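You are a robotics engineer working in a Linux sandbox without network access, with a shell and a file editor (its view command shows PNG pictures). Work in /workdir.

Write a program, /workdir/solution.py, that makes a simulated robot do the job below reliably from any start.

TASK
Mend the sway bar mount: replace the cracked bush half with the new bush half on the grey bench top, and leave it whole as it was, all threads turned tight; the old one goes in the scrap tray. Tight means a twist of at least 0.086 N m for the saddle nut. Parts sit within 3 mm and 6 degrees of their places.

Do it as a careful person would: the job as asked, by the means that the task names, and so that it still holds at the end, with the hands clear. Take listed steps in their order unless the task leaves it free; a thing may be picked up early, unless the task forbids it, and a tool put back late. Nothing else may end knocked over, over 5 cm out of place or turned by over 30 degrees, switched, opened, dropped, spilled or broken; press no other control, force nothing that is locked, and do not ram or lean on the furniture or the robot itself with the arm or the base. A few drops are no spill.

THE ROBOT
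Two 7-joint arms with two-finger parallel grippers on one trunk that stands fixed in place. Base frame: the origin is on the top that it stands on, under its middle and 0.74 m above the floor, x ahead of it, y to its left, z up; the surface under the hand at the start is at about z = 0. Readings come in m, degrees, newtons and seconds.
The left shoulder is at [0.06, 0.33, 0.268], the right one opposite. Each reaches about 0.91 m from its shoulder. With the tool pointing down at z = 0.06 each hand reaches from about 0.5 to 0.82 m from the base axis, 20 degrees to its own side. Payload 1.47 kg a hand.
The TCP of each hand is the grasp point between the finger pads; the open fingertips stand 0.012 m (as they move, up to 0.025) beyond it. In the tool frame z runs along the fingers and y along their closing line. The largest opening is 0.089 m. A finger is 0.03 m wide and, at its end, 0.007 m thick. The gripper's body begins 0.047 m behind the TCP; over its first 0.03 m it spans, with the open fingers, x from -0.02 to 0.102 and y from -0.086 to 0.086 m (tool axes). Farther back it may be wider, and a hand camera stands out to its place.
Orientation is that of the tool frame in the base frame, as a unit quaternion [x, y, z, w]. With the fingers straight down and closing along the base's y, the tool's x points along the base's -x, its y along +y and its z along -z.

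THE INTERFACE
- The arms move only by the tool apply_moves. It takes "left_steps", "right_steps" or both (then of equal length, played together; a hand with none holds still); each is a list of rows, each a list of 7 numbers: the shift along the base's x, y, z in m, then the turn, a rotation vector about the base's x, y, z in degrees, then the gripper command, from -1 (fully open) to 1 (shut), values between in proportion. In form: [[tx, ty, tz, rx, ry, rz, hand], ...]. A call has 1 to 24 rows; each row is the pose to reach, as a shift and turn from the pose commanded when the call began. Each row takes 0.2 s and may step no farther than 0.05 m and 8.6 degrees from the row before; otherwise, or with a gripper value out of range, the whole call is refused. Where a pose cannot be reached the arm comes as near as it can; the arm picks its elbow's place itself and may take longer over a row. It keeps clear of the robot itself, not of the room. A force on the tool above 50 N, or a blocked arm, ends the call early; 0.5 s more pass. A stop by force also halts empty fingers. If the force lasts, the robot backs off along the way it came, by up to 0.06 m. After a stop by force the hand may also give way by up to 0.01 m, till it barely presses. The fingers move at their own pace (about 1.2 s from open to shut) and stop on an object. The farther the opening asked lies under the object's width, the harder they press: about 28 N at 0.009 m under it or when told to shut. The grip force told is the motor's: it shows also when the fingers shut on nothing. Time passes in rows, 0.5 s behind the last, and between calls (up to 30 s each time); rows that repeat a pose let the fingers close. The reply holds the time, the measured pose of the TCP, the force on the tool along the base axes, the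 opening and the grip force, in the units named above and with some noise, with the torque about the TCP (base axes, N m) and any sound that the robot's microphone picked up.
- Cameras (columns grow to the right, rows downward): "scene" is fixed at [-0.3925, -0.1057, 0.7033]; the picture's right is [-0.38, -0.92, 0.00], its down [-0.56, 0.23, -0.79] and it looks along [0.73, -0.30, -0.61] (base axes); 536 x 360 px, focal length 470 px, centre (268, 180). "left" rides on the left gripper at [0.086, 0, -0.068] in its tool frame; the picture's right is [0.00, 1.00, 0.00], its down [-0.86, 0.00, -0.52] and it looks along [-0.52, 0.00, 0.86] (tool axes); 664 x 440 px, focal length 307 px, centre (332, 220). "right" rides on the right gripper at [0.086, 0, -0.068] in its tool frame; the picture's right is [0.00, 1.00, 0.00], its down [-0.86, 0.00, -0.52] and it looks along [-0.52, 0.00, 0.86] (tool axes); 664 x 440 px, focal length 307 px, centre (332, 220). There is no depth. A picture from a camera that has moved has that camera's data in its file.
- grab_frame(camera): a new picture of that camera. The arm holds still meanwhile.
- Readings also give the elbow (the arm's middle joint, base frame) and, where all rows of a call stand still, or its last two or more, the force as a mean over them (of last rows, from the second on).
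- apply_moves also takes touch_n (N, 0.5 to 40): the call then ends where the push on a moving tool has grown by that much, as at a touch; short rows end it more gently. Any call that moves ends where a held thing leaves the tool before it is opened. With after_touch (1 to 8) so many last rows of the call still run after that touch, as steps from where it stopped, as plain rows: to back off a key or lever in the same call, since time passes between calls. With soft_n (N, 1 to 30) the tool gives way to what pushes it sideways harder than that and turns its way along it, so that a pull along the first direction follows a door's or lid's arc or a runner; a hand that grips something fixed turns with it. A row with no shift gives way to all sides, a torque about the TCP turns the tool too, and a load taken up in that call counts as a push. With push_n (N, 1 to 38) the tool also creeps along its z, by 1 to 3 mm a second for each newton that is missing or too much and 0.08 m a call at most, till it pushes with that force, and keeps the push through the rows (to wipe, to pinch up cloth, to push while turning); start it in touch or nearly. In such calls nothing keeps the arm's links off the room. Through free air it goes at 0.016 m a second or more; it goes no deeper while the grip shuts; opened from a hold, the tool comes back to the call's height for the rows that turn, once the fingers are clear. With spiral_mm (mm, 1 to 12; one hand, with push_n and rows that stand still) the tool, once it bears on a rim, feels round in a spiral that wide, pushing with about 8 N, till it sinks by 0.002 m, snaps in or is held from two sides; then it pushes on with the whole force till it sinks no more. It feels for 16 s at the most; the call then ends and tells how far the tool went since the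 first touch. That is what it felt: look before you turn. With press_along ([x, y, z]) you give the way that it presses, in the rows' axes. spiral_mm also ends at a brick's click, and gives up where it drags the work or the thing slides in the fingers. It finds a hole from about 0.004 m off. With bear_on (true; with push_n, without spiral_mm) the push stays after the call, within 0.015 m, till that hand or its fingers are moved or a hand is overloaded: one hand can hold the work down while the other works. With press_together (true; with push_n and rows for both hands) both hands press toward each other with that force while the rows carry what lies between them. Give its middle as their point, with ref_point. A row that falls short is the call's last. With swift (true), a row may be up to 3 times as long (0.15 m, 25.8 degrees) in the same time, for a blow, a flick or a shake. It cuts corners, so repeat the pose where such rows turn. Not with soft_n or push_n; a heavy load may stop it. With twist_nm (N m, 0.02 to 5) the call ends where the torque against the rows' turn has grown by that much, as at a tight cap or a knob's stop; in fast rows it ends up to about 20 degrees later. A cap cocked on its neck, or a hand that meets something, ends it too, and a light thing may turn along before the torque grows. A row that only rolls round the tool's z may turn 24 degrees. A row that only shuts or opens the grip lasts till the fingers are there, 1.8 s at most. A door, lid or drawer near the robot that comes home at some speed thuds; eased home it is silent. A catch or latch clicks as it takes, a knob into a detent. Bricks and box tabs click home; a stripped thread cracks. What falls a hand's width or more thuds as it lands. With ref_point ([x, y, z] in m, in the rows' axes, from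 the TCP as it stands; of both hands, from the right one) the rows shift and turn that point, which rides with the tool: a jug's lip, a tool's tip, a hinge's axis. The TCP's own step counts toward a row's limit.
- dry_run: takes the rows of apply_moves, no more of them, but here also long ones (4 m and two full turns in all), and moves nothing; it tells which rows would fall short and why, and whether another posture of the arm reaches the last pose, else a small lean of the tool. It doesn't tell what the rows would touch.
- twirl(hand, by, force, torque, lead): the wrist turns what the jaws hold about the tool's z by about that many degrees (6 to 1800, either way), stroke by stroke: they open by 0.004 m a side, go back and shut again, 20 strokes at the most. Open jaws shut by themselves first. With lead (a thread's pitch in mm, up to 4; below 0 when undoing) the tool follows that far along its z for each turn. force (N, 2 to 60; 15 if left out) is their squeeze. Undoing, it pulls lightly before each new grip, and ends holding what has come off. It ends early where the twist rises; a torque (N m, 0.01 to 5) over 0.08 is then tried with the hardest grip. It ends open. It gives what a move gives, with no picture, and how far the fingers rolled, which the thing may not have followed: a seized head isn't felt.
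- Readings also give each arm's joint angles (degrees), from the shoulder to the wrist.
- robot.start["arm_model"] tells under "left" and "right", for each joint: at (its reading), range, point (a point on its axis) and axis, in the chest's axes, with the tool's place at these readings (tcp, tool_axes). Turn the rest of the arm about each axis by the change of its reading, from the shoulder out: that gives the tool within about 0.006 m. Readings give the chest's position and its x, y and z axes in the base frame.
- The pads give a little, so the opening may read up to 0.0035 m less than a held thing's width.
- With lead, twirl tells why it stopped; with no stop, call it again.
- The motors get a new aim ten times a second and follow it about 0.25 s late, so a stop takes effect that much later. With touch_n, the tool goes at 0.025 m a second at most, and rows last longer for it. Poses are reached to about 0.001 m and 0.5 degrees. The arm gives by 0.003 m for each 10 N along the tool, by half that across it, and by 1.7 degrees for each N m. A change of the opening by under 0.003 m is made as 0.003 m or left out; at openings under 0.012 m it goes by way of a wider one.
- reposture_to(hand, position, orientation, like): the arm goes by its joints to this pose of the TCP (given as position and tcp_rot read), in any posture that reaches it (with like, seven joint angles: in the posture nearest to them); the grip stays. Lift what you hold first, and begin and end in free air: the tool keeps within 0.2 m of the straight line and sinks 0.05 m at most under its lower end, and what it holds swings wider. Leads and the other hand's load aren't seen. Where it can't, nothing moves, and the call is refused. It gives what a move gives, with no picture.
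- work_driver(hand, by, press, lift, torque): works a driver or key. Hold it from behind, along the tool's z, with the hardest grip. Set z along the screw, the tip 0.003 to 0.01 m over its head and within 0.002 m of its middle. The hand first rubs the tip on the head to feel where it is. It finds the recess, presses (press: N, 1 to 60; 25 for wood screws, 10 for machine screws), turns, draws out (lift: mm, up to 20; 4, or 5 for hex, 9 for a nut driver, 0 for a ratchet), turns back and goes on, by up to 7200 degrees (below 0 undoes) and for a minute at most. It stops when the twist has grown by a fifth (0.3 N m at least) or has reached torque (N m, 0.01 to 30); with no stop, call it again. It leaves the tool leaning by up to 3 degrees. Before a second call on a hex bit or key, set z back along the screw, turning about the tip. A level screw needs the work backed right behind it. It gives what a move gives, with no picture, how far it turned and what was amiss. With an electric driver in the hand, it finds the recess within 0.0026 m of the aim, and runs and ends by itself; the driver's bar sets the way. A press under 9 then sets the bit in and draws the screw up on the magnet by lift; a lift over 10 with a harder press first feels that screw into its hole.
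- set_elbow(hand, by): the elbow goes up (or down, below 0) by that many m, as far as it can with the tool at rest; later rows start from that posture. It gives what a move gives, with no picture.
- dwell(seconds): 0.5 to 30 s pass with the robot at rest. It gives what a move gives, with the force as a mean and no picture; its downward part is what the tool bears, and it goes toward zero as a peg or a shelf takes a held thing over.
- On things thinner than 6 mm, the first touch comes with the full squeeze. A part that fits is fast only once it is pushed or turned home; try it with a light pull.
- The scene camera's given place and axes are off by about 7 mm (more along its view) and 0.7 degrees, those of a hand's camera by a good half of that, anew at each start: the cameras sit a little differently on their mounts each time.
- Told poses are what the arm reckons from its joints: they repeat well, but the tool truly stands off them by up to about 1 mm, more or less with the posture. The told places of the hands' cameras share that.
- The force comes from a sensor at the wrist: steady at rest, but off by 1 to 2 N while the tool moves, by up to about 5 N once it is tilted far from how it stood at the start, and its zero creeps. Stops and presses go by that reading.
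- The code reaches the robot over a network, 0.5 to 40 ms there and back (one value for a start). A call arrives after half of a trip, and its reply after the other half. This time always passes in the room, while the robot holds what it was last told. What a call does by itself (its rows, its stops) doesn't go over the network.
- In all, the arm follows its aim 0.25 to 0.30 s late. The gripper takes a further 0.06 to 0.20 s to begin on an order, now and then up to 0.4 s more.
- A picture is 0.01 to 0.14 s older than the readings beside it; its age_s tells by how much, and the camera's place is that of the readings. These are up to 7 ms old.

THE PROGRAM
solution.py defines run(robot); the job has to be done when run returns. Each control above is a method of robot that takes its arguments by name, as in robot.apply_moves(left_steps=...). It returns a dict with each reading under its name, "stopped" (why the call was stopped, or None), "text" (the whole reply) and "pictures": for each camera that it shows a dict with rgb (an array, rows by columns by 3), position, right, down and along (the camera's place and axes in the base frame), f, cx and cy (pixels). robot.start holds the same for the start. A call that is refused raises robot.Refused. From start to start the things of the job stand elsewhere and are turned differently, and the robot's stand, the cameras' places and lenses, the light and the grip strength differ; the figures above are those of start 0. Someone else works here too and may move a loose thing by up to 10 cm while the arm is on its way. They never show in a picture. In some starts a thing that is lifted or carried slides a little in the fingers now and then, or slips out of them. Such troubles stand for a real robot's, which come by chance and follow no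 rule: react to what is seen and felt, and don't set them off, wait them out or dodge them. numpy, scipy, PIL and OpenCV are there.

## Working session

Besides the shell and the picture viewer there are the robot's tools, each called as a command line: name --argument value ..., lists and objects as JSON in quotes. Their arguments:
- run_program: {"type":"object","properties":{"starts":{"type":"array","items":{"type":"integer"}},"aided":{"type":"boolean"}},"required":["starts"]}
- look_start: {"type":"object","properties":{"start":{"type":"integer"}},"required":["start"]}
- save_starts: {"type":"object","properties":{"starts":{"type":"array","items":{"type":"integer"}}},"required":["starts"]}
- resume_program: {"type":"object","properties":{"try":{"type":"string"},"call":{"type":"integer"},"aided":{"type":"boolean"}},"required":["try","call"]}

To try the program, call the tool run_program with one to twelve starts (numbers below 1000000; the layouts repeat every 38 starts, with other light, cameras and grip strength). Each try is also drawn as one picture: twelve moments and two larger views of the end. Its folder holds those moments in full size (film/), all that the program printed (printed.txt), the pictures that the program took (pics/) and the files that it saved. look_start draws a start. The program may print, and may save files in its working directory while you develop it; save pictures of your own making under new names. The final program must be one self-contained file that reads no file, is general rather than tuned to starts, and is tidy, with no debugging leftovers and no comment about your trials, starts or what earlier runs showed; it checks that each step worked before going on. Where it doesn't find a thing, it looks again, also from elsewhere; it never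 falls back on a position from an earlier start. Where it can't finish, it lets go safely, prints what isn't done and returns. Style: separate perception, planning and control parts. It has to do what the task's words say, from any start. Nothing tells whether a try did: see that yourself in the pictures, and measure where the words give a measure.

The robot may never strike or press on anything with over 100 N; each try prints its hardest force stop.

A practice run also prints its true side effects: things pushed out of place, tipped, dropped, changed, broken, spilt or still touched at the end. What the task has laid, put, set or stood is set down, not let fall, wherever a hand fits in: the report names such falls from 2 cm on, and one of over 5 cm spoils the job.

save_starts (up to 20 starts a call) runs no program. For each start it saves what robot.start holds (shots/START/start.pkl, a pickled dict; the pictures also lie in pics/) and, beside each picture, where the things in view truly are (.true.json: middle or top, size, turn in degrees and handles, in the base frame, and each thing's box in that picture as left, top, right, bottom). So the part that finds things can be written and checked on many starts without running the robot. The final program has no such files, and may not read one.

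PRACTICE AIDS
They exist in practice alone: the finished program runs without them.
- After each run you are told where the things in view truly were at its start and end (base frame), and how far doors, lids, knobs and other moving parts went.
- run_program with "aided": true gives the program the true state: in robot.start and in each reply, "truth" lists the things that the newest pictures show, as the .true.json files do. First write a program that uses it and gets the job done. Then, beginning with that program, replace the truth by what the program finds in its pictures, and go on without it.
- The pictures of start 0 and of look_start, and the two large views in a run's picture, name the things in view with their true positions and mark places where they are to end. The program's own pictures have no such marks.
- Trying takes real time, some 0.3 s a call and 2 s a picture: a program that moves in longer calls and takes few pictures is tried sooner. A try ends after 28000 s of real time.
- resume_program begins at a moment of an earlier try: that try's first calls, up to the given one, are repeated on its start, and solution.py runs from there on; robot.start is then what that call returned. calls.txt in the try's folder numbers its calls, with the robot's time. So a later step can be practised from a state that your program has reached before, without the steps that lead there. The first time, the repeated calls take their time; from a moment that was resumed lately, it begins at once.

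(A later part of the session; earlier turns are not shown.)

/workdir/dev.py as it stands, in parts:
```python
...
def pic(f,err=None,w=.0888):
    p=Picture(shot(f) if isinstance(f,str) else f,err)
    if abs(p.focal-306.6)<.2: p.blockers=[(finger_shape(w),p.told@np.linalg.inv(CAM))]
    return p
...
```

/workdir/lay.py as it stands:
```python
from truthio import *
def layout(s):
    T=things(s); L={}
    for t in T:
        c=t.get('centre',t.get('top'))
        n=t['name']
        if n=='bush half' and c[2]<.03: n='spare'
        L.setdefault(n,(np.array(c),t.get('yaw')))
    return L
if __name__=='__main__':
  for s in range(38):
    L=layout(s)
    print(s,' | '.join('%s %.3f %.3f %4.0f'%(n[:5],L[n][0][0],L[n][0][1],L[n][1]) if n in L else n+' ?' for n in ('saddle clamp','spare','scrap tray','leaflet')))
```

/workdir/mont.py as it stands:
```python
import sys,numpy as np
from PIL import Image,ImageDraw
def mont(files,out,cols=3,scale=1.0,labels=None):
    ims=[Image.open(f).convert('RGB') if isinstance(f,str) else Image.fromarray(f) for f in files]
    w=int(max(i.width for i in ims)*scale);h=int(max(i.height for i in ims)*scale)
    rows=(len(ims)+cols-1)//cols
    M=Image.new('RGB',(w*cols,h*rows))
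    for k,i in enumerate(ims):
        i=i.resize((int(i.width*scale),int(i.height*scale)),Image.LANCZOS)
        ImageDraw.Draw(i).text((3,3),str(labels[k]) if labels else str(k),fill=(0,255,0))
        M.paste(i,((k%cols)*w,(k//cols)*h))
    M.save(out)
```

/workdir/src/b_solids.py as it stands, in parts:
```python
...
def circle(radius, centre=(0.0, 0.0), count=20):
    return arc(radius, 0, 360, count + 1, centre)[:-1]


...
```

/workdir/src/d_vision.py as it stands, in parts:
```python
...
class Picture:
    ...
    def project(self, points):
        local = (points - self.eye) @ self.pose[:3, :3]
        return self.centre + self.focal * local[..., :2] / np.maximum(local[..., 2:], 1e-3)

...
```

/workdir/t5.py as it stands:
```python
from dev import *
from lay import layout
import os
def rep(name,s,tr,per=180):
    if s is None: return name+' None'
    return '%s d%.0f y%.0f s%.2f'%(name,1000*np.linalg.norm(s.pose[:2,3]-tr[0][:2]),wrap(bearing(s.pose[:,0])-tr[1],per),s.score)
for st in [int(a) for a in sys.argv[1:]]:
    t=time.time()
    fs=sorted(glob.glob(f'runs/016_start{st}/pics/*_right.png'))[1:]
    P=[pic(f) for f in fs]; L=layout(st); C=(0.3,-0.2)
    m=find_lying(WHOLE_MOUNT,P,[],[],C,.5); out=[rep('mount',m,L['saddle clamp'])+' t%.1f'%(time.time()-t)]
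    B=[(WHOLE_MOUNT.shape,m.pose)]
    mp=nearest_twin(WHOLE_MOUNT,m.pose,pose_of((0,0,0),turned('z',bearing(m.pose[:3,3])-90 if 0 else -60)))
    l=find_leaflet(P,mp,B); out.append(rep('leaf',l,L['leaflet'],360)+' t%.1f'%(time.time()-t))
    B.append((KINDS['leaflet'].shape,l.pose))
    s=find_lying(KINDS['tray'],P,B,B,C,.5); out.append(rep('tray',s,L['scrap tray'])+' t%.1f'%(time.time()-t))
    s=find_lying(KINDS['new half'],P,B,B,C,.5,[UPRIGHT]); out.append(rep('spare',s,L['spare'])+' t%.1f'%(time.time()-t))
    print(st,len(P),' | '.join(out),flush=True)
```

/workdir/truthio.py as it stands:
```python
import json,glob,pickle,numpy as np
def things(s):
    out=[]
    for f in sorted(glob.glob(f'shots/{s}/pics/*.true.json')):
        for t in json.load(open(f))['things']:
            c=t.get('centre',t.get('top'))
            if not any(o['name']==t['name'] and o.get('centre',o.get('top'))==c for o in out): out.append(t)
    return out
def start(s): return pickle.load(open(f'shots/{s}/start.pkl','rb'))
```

```bash
cd /workdir && sed -n '/^def run/,$p' runs/015_start3/solution.py | cut -c1-200; cut -c1-210 runs/015_start3/printed.txt | tail -60
```

```text
def run(robot):
    a=A(robot)
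    M=np.array([0.2121,-0.2546,0]); u=heading(-45)
    for sg,spot,off in ((1,[0.360,-0.309],0.0),(-1,[0.331,-0.260],0.0015)):
        N=M+sg*0.066*u
        a.go(at_height(spot,0.12),-15); a.grip(0.032)
        a.go(at_height(spot,0.06))
        a.go(at_height(spot,0.0285),step=0.005,touch_n=4); a.grip(0.0,'grip')
        a.go(at_height(spot,0.115),step=0.015,tag='lift')
        a.go(at_height(N,0.115),15,step=0.02,tag='carry')
        if sg<0:
            for o in (0.004,0.003,0.002,-0.002):
                a.go(at_height(N,0.098)+o*u)
                a.go(at_height(N,0.08)+o*u,step=0.002,touch_n=4,tag='touch %s'%o); a.pic('nut')
                a.go(at_height(a.c,0.098))
        a.go(at_height(N,0.098)+off*u)
        a.go(at_height(N,0.08)+off*u,step=0.002,touch_n=4,tag='touch'); a.pic('nut')
        z=a.c[2]-0.001
        for k in range(25):
            z-=0.0005
            r=a.go(at_height(N,z),-105,twist_nm=0.06,tag='stroke')
            if k%4==0: a.pic('nut')
            if r['stopped']: break
            a.grip(0.028); a.go(at_height(N,z),15); a.grip(0)
        a.pic('nut')
        for k in range(16):
            a.go(a.c,bearing(a.cR[:,0])-(1.5 if sg>0 else 4),tag='more')
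            if k%4==3: a.pic('nut')
        a.grip(0.032)
        a.go(at_height(a.c,0.12),step=0.02)
more 511.7 [0.2587, -0.3012, 0.0821] e [0.  0.4 0. ] y -89.8 F [0.0, 0.5, -0.5] T [0.0, -0.2, 0.35] op 0.0175 28.2  
      [('saddle nut', [0.331, -0.26, 0.007], -45.0, 0), ('saddle nut', [0.259, -0.301, 0.061], 5.0, 0)]
more 512.5 [0.2587, -0.3012, 0.0821] e [0.  0.4 0. ] y -91.5 F [-0.3, 0.3, -0.7] T [-0.04, -0.1, 0.34] op 0.0179 27.7  
more 513.2 [0.2587, -0.3011, 0.0821] e [0.  0.5 0. ] y -93.0 F [-0.7, 0.0, -0.1] T [0.02, -0.1, 0.38] op 0.0179 28.4  
more 514.0 [0.2587, -0.3007, 0.082] e [ 0.   0.9 -0.1] y -94.6 F [-0.3, 0.0, -0.4] T [0.0, -0.12, 0.37] op 0.0183 28.2  
more 514.8 [0.2587, -0.301, 0.082] e [ 0.   0.6 -0.1] y -95.9 F [-0.6, 2.5, -0.5] T [0.1, 0.01, 0.33] op 0.0183 28.0  
      [('saddle nut', [0.331, -0.26, 0.007], -45.0, 0), ('saddle nut', [0.259, -0.301, 0.061], 5.0, 0)]
grip 524.9 [0.3307, -0.2594, 0.0283] e [-0.3  0.6 -0.2] y -14.8 F [-0.4, -0.5, -0.2] T [0.06, -0.06, 0.02] op 0.0168 28.3  
lift 526.6 [0.3306, -0.2599, 0.1153] e [-0.4  0.1  0.3] y -14.8 F [-0.3, -0.4, -0.4] T [0.04, -0.06, 0.01] op 0.0168 28.4  
carry 529.0 [0.1653, -0.208, 0.1149] e [-0.1 -0.1 -0.1] y 14.9 F [-0.6, -0.8, -1.0] T [0.09, -0.1, 0.02] op 0.0168 28.3  
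touch 0.004 531.6 [0.168, -0.2106, 0.0894] e [0. 0. 0.] y 15.1 F [-0.6, -0.5, 0.1] T [0.09, -0.07, 0.02] op 0.0168 28.1 stopped in row 7 (right hand): the force on the tool changed by as much as was asked; the 
      [('saddle nut', [0.169, -0.21, 0.069], -15.0, 0), ('saddle nut', [0.259, -0.301, 0.061], 5.0, 0)]
touch 0.003 535.0 [0.1679, -0.2092, 0.0892] e [0. 0. 0.] y 15.1 F [-0.3, -0.4, 0.3] T [0.08, -0.03, 0.01] op 0.0168 28.1 stopped in row 6 (right hand): the force on the tool changed by as much as was asked; the
      [('saddle nut', [0.169, -0.209, 0.069], -15.0, 0), ('saddle nut', [0.259, -0.301, 0.061], 5.0, 0)]
touch 0.002 538.4 [0.1652, -0.2083, 0.0889] e [0. 0. 0.] y 15.1 F [-4.8, 1.5, 0.6] T [0.15, -0.01, 0.01] op 0.0168 27.9 stopped in row 6 (right hand): the force on the tool changed by as much as was asked; the 
      [('saddle nut', [0.165, -0.208, 0.068], -15.0, 0), ('saddle nut', [0.259, -0.301, 0.061], 5.0, 0)]
touch -0.002 541.9 [0.1647, -0.2082, 0.0893] e [0. 0. 0.] y 15.1 F [-0.9, -0.2, -0.1] T [0.04, -0.06, 0.0] op 0.0168 27.4 stopped in row 7 (right hand): the force on the tool changed by as much as was asked; th
      [('saddle nut', [0.165, -0.208, 0.068], -15.0, 0), ('saddle nut', [0.259, -0.301, 0.061], 5.0, 0)]
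touch 545.2 [0.1656, -0.2081, 0.0896] e [0. 0. 0.] y 15.1 F [-4.5, 1.9, 0.2] T [0.07, 0.0, 0.01] op 0.0168 27.6 stopped in row 6 (right hand): the force on the tool changed by as much as was asked; the  
      [('saddle nut', [0.165, -0.208, 0.068], -15.0, 0), ('saddle nut', [0.259, -0.301, 0.061], 5.0, 0)]
stroke 549.4 [0.1656, -0.2082, 0.0891] e [ 0.2 -0.3  1. ] y -105.0 F [-5.3, 2.6, 3.6] T [0.05, -0.05, 0.0] op 0.0168 28.0  
      [('saddle nut', [0.165, -0.208, 0.067], -135.0, 0), ('saddle nut', [0.259, -0.301, 0.061], 5.0, 0)]
stroke 560.4 [0.1653, -0.2094, 0.0877] e [-0.1 -1.5  0.1] y -105.0 F [-8.6, 1.1, 1.0] T [0.03, -0.14, 0.04] op 0.0168 28.2  
stroke 571.5 [0.1652, -0.2093, 0.0872] e [-0.2 -1.4  0.1] y -105.2 F [-8.2, 1.3, 1.3] T [0.02, -0.14, 0.03] op 0.0168 28.0  
stroke 583.5 [0.1654, -0.2095, 0.0867] e [-0.  -1.6  0.1] y -105.0 F [-8.4, 0.7, 1.5] T [0.1, -0.11, 0.03] op 0.0172 27.9  
stroke 593.9 [0.1652, -0.2096, 0.0862] e [-0.2 -1.7  0.1] y -105.2 F [-6.5, -2.3, 1.2] T [0.09, -0.13, 0.03] op 0.0168 28.2  
      [('saddle nut', [0.165, -0.208, 0.065], 105.0, 0), ('saddle nut', [0.259, -0.301, 0.061], 5.0, 0)]
stroke 604.2 [0.1653, -0.2092, 0.0857] e [-0.1 -1.3  0.1] y -105.0 F [-7.8, 2.1, 1.1] T [0.12, -0.1, 0.03] op 0.0168 28.0  
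stroke 615.5 [0.1653, -0.2094, 0.0851] e [-0.1 -1.5  0. ] y -105.0 F [-7.4, 1.5, 1.1] T [0.08, -0.03, 0.0] op 0.0168 27.6  
stroke 628.7 [0.1653, -0.2088, 0.0847] e [-0.1 -0.9  0.1] y -105.1 F [-6.9, 1.9, 1.0] T [0.09, -0.14, 0.02] op 0.0168 28.3  
stroke 639.4 [0.1653, -0.2094, 0.0844] e [-0.1 -1.5  0.3] y -105.0 F [-7.6, 2.0, 0.6] T [0.04, -0.03, 0.03] op 0.0168 28.2  
      [('saddle nut', [0.165, -0.208, 0.063], -15.0, 0), ('saddle nut', [0.259, -0.301, 0.061], 5.0, 0)]
stroke 651.5 [0.1653, -0.2092, 0.0841] e [-0.1 -1.3  0.5] y -105.2 F [-6.5, 2.6, 0.4] T [0.09, 0.12, 0.03] op 0.0168 27.9  
stroke 662.9 [0.1653, -0.2093, 0.0832] e [-0.1 -1.4  0.1] y -105.0 F [-8.1, 1.4, 0.6] T [0.1, -0.18, 0.03] op 0.0168 27.8  
stroke 673.8 [0.1653, -0.2093, 0.083] e [-0.1 -1.4  0.4] y -105.2 F [-7.3, 1.3, 1.0] T [0.11, -0.12, 0.03] op 0.0168 27.3  
stroke 684.3 [0.1653, -0.2097, 0.0823] e [-0.1 -1.8  0.2] y -105.0 F [-6.0, -2.1, 1.3] T [0.12, -0.11, 0.03] op 0.0168 27.8  
      [('saddle nut', [0.165, -0.208, 0.061], -135.0, 0), ('saddle nut', [0.259, -0.301, 0.061], 5.0, 0)]
stroke 694.9 [0.165, -0.2091, 0.0817] e [-0.4 -1.2  0.1] y -105.0 F [-7.6, 1.3, 1.5] T [0.17, -0.06, 0.0] op 0.0172 28.0  
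stroke 704.6 [0.1658, -0.2092, 0.0813] e [0. 0. 0.] y -72.8 F [-0.8, -0.6, 0.1] T [0.2, -0.06, 0.08] op 0.0168 27.7 stopped in row 14 (right hand): the torque grew by the amount asked; the commanded pose is 
      [('saddle nut', [0.165, -0.208, 0.061], 17.0, 0), ('saddle nut', [0.259, -0.301, 0.061], 5.0, 0)]
more 705.4 [0.1657, -0.2092, 0.0813] e [-0.1  0.   0. ] y -76.0 F [-0.7, -0.9, 0.2] T [0.14, -0.1, 0.22] op 0.0168 27.7  
more 706.2 [0.1656, -0.2091, 0.0813] e [-0.2  0.1  0. ] y -80.0 F [-1.0, -0.2, -0.1] T [0.12, 0.01, 0.25] op 0.0172 27.9  
more 707.0 [0.1655, -0.2091, 0.0813] e [-0.3  0.1  0. ] y -83.8 F [-0.2, -0.4, -0.1] T [0.01, -0.21, 0.26] op 0.0172 27.7  
more 707.8 [0.1654, -0.2089, 0.0813] e [-0.4  0.3  0. ] y -87.9 F [-0.7, -0.5, -0.3] T [0.15, -0.01, 0.45] op 0.0175 28.1  
      [('saddle nut', [0.165, -0.208, 0.061], 5.0, 0), ('saddle nut', [0.259, -0.301, 0.061], 5.0, 0)]
more 708.6 [0.1653, -0.2089, 0.0813] e [-0.5  0.3  0. ] y -91.9 F [-0.2, -0.3, -0.2] T [0.02, -0.03, 0.38] op 0.0179 27.7  
more 709.3 [0.1653, -0.2088, 0.0813] e [-0.5  0.4  0. ] y -96.1 F [-0.1, -0.3, -0.1] T [0.06, -0.07, 0.28] op 0.0183 28.1  
more 710.1 [0.1653, -0.2095, 0.0814] e [-0.5 -0.3  0.1] y -100.0 F [-3.5, -0.3, -0.2] T [0.07, -0.04, 0.31] op 0.0187 28.0  
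more 710.9 [0.1652, -0.2097, 0.0814] e [-0.6 -0.5  0.1] y -103.1 F [-3.7, -0.8, 0.1] T [0.11, -0.01, 0.25] op 0.0191 27.9  
      [('saddle nut', [0.165, -0.208, 0.061], 5.0, 0), ('saddle nut', [0.259, -0.301, 0.061], 5.0, 0)]
more 711.7 [0.1652, -0.2098, 0.0814] e [0. 0. 0.] y -103.2 F [-3.9, -0.3, 0.5] T [0.1, 0.08, 0.28] op 0.0191 27.8  {'right hand out of reach, approached as far as the arm can': "row 1 (row 1: the arm would meet
more 712.5 [0.1651, -0.2098, 0.0814] e [0. 0. 0.] y -103.5 F [-3.0, -0.4, -0.4] T [0.08, 0.06, -0.02] op 0.0191 28.0  {'right hand out of reach, approached as far as the arm can': "row 1 (row 1: the arm would m
more 713.2 [0.1651, -0.2098, 0.0814] e [0. 0. 0.] y -103.6 F [-3.7, 0.1, -0.6] T [0.0, -0.07, 0.17] op 0.0191 27.8  {'right hand out of reach, approached as far as the arm can': "row 1 (row 1: the arm would mee
more 714.0 [0.1651, -0.2098, 0.0814] e [0. 0. 0.] y -103.6 F [-3.3, -0.4, -0.2] T [0.14, 0.13, 0.08] op 0.0191 28.3  {'right hand out of reach, approached as far as the arm can': "row 1 (row 1: the arm would me
      [('saddle nut', [0.165, -0.208, 0.061], 5.0, 0), ('saddle nut', [0.259, -0.301, 0.061], 5.0, 0)]
more 714.8 [0.1651, -0.2098, 0.0814] e [0. 0. 0.] y -103.6 F [-3.8, 0.0, -0.4] T [-0.01, -0.11, 0.08] op 0.0191 27.9  {'right hand out of reach, approached as far as the arm can': "row 1 (row 1: the arm would m
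more 715.6 [0.1651, -0.2098, 0.0814] e [0. 0. 0.] y -103.6 F [-3.8, -0.5, 0.4] T [0.16, 0.04, 0.25] op 0.0191 28.0  {'right hand out of reach, approached as far as the arm can': "row 1 (row 1: the arm would mee
more 716.4 [0.1651, -0.2098, 0.0814] e [0. 0. 0.] y -103.6 F [-3.6, -0.3, -0.1] T [0.12, 0.05, 0.03] op 0.0191 28.1  {'right hand out of reach, approached as far as the arm can': "row 1 (row 1: the arm would me
more 717.1 [0.1651, -0.2098, 0.0814] e [0. 0. 0.] y -103.6 F [-4.1, -0.3, 0.1] T [0.15, 0.1, 0.25] op 0.0191 28.1  {'right hand out of reach, approached as far as the arm can': "row 1 (row 1: the arm would meet
      [('saddle nut', [0.165, -0.208, 0.061], 5.0, 0), ('saddle nut', [0.259, -0.301, 0.061], 5.0, 0)]
```

```bash
cd /workdir && cat > t6.py <<'E'
from dev import *
ims=[]
for f in ('runs/016_start35/pics/015_right.png','runs/016_start3/pics/016_scene.png'):
    if not glob.glob(f): f=sorted(glob.glob(f.rsplit('/',1)[0]+'/*_'+f.rsplit('_',1)[1]))[-1]
    p=pic(f); im=(255*(p.rgb/255)**(1/1.6)).astype('u1').copy()
    for c in ((0,0),(.06,-.33),(.06,.33)):
        for r,z,col in ((.075,0,(0,255,0)),(.05,.06,(255,255,0))):
            for u,v in p.project(np.array([(*q,z) for q in circle(r,c,60)])): 
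                if 0<u<700 and 0<v<500: cv2.circle(im,(int(u),int(v)),1,col,-1)
    ims.append(cv2.resize(im,(600,400)))
cv2.imwrite('/tmp/v.png',np.hstack(ims)[...,::-1])
E
python3 t6.py
```

```text
(no output)
```

View /tmp/v.png

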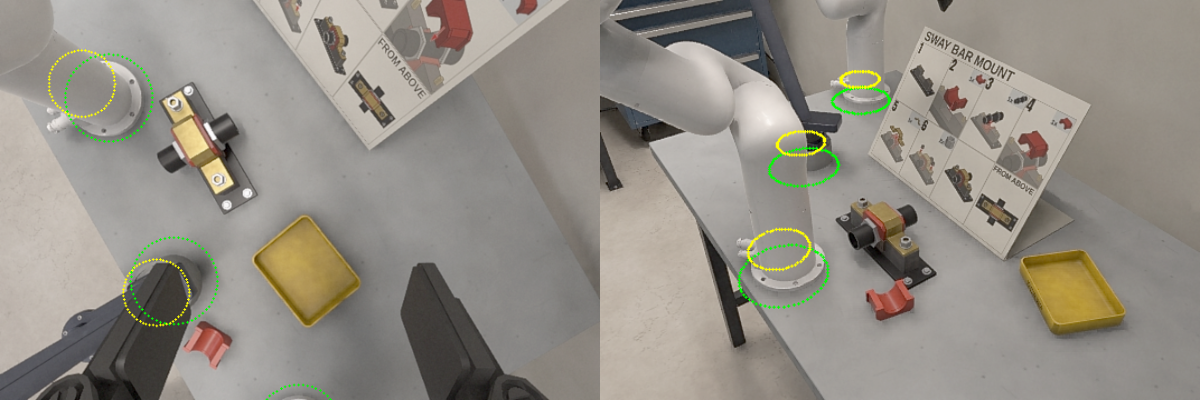

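```bash
cd /workdir; python3 - <<'E'
from truthio import *
import collections
print([ (s,[ (t['tilt'],t['yaw']) for t in things(s) if t['name']=='bar stub'][:1]) for s in range(0,38,3)])
print([ (s,[ (t['tilt'],t['yaw']) for t in things(s) if t['name']=='saddle nut'][:2]) for s in range(0,38,5)])
print(collections.Counter(t['name'] for s in range(38) for t in things(s)))
print([t for t in things(3) if t['name']=='bar stub'][0])
E
grep -h -o "stopped[^|]\{0,200\}" runs/01[2-5]*/printed.txt | sed 's/[0-9]\+/N/g' | sort | uniq -c | sort -rn | head
```

```text
[(0, [(3, -45.0)]), (3, [(3, -45.0)]), (6, [(3, -45.0)]), (9, [(3, -45.0)]), (12, [(3, -90.0)]), (15, [(3, -45.0)]), (18, [(3, -45.0)]), (21, [(3, -45.0)]), (24, [(3, -45.0)]), (27, [(3, -90.0)]), (30, [(3, -45.0)]), (33, [(3, -45.0)]), (36, [(3, -45.0)])]
[(0, [(0, -45.0), (0, -45.0)]), (5, [(0, -45.0), (0, -45.0)]), (10, [(0, -45.0), (0, -45.0)]), (15, [(0, -45.0), (0, -45.0)]), (20, [(0, -90.0), (0, -90.0)]), (25, [(0, -45.0), (0, -45.0)]), (30, [(0, -45.0), (0, -45.0)]), (35, [])]
Counter({'bush half': 76, 'saddle nut': 71, 'bar stub': 38, 'saddle clamp': 38, 'tray': 38, 'leaflet': 38, 'scrap tray': 38, 'cracked bush half': 33})
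{'name': 'bar stub', 'centre': [0.212, -0.255, 0.048], 'size': [0.053, 0.124, 0.046], 'yaw': -45.0, 'tilt': 3, 'foot_top_z': [0.024, 0.073]}
     21 stopped in row N (right hand): the force on the tool changed by as much as was asked; the  
      2 stopped in row N (right hand): the torque grew by the amount asked; the commanded pose is 
      2 stopped in row N (right hand): the held thing left the tool; the commanded pose is now the 
      1 stopped: the jaws are shut, and hold nothing
      1 stopped: the arm has no room for the strokes
      1 stopped in row N (right hand): the held thing left the tool; the commanded pose is now the {'right hand out of reach, approached as far as the arm can': 'row N (row N: joint N, N at its end (N is at the shou
      1 stopped in row N (right hand): the force on the tool passed its limit at N N (the readin {'stops so far': 'N, the hardest at N N'}
      1 stopped in row N (right hand): the force on the tool changed by as much as was asked; the  {'stops so far': 'N, the hardest at N N'}
      1 stopped in row N (right hand): the force on the tool changed by as much as was asked; the  {'right hand out of reach, approached as far as the arm can': 'row N (row N: joint N, N at its end (N is at the shou
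```

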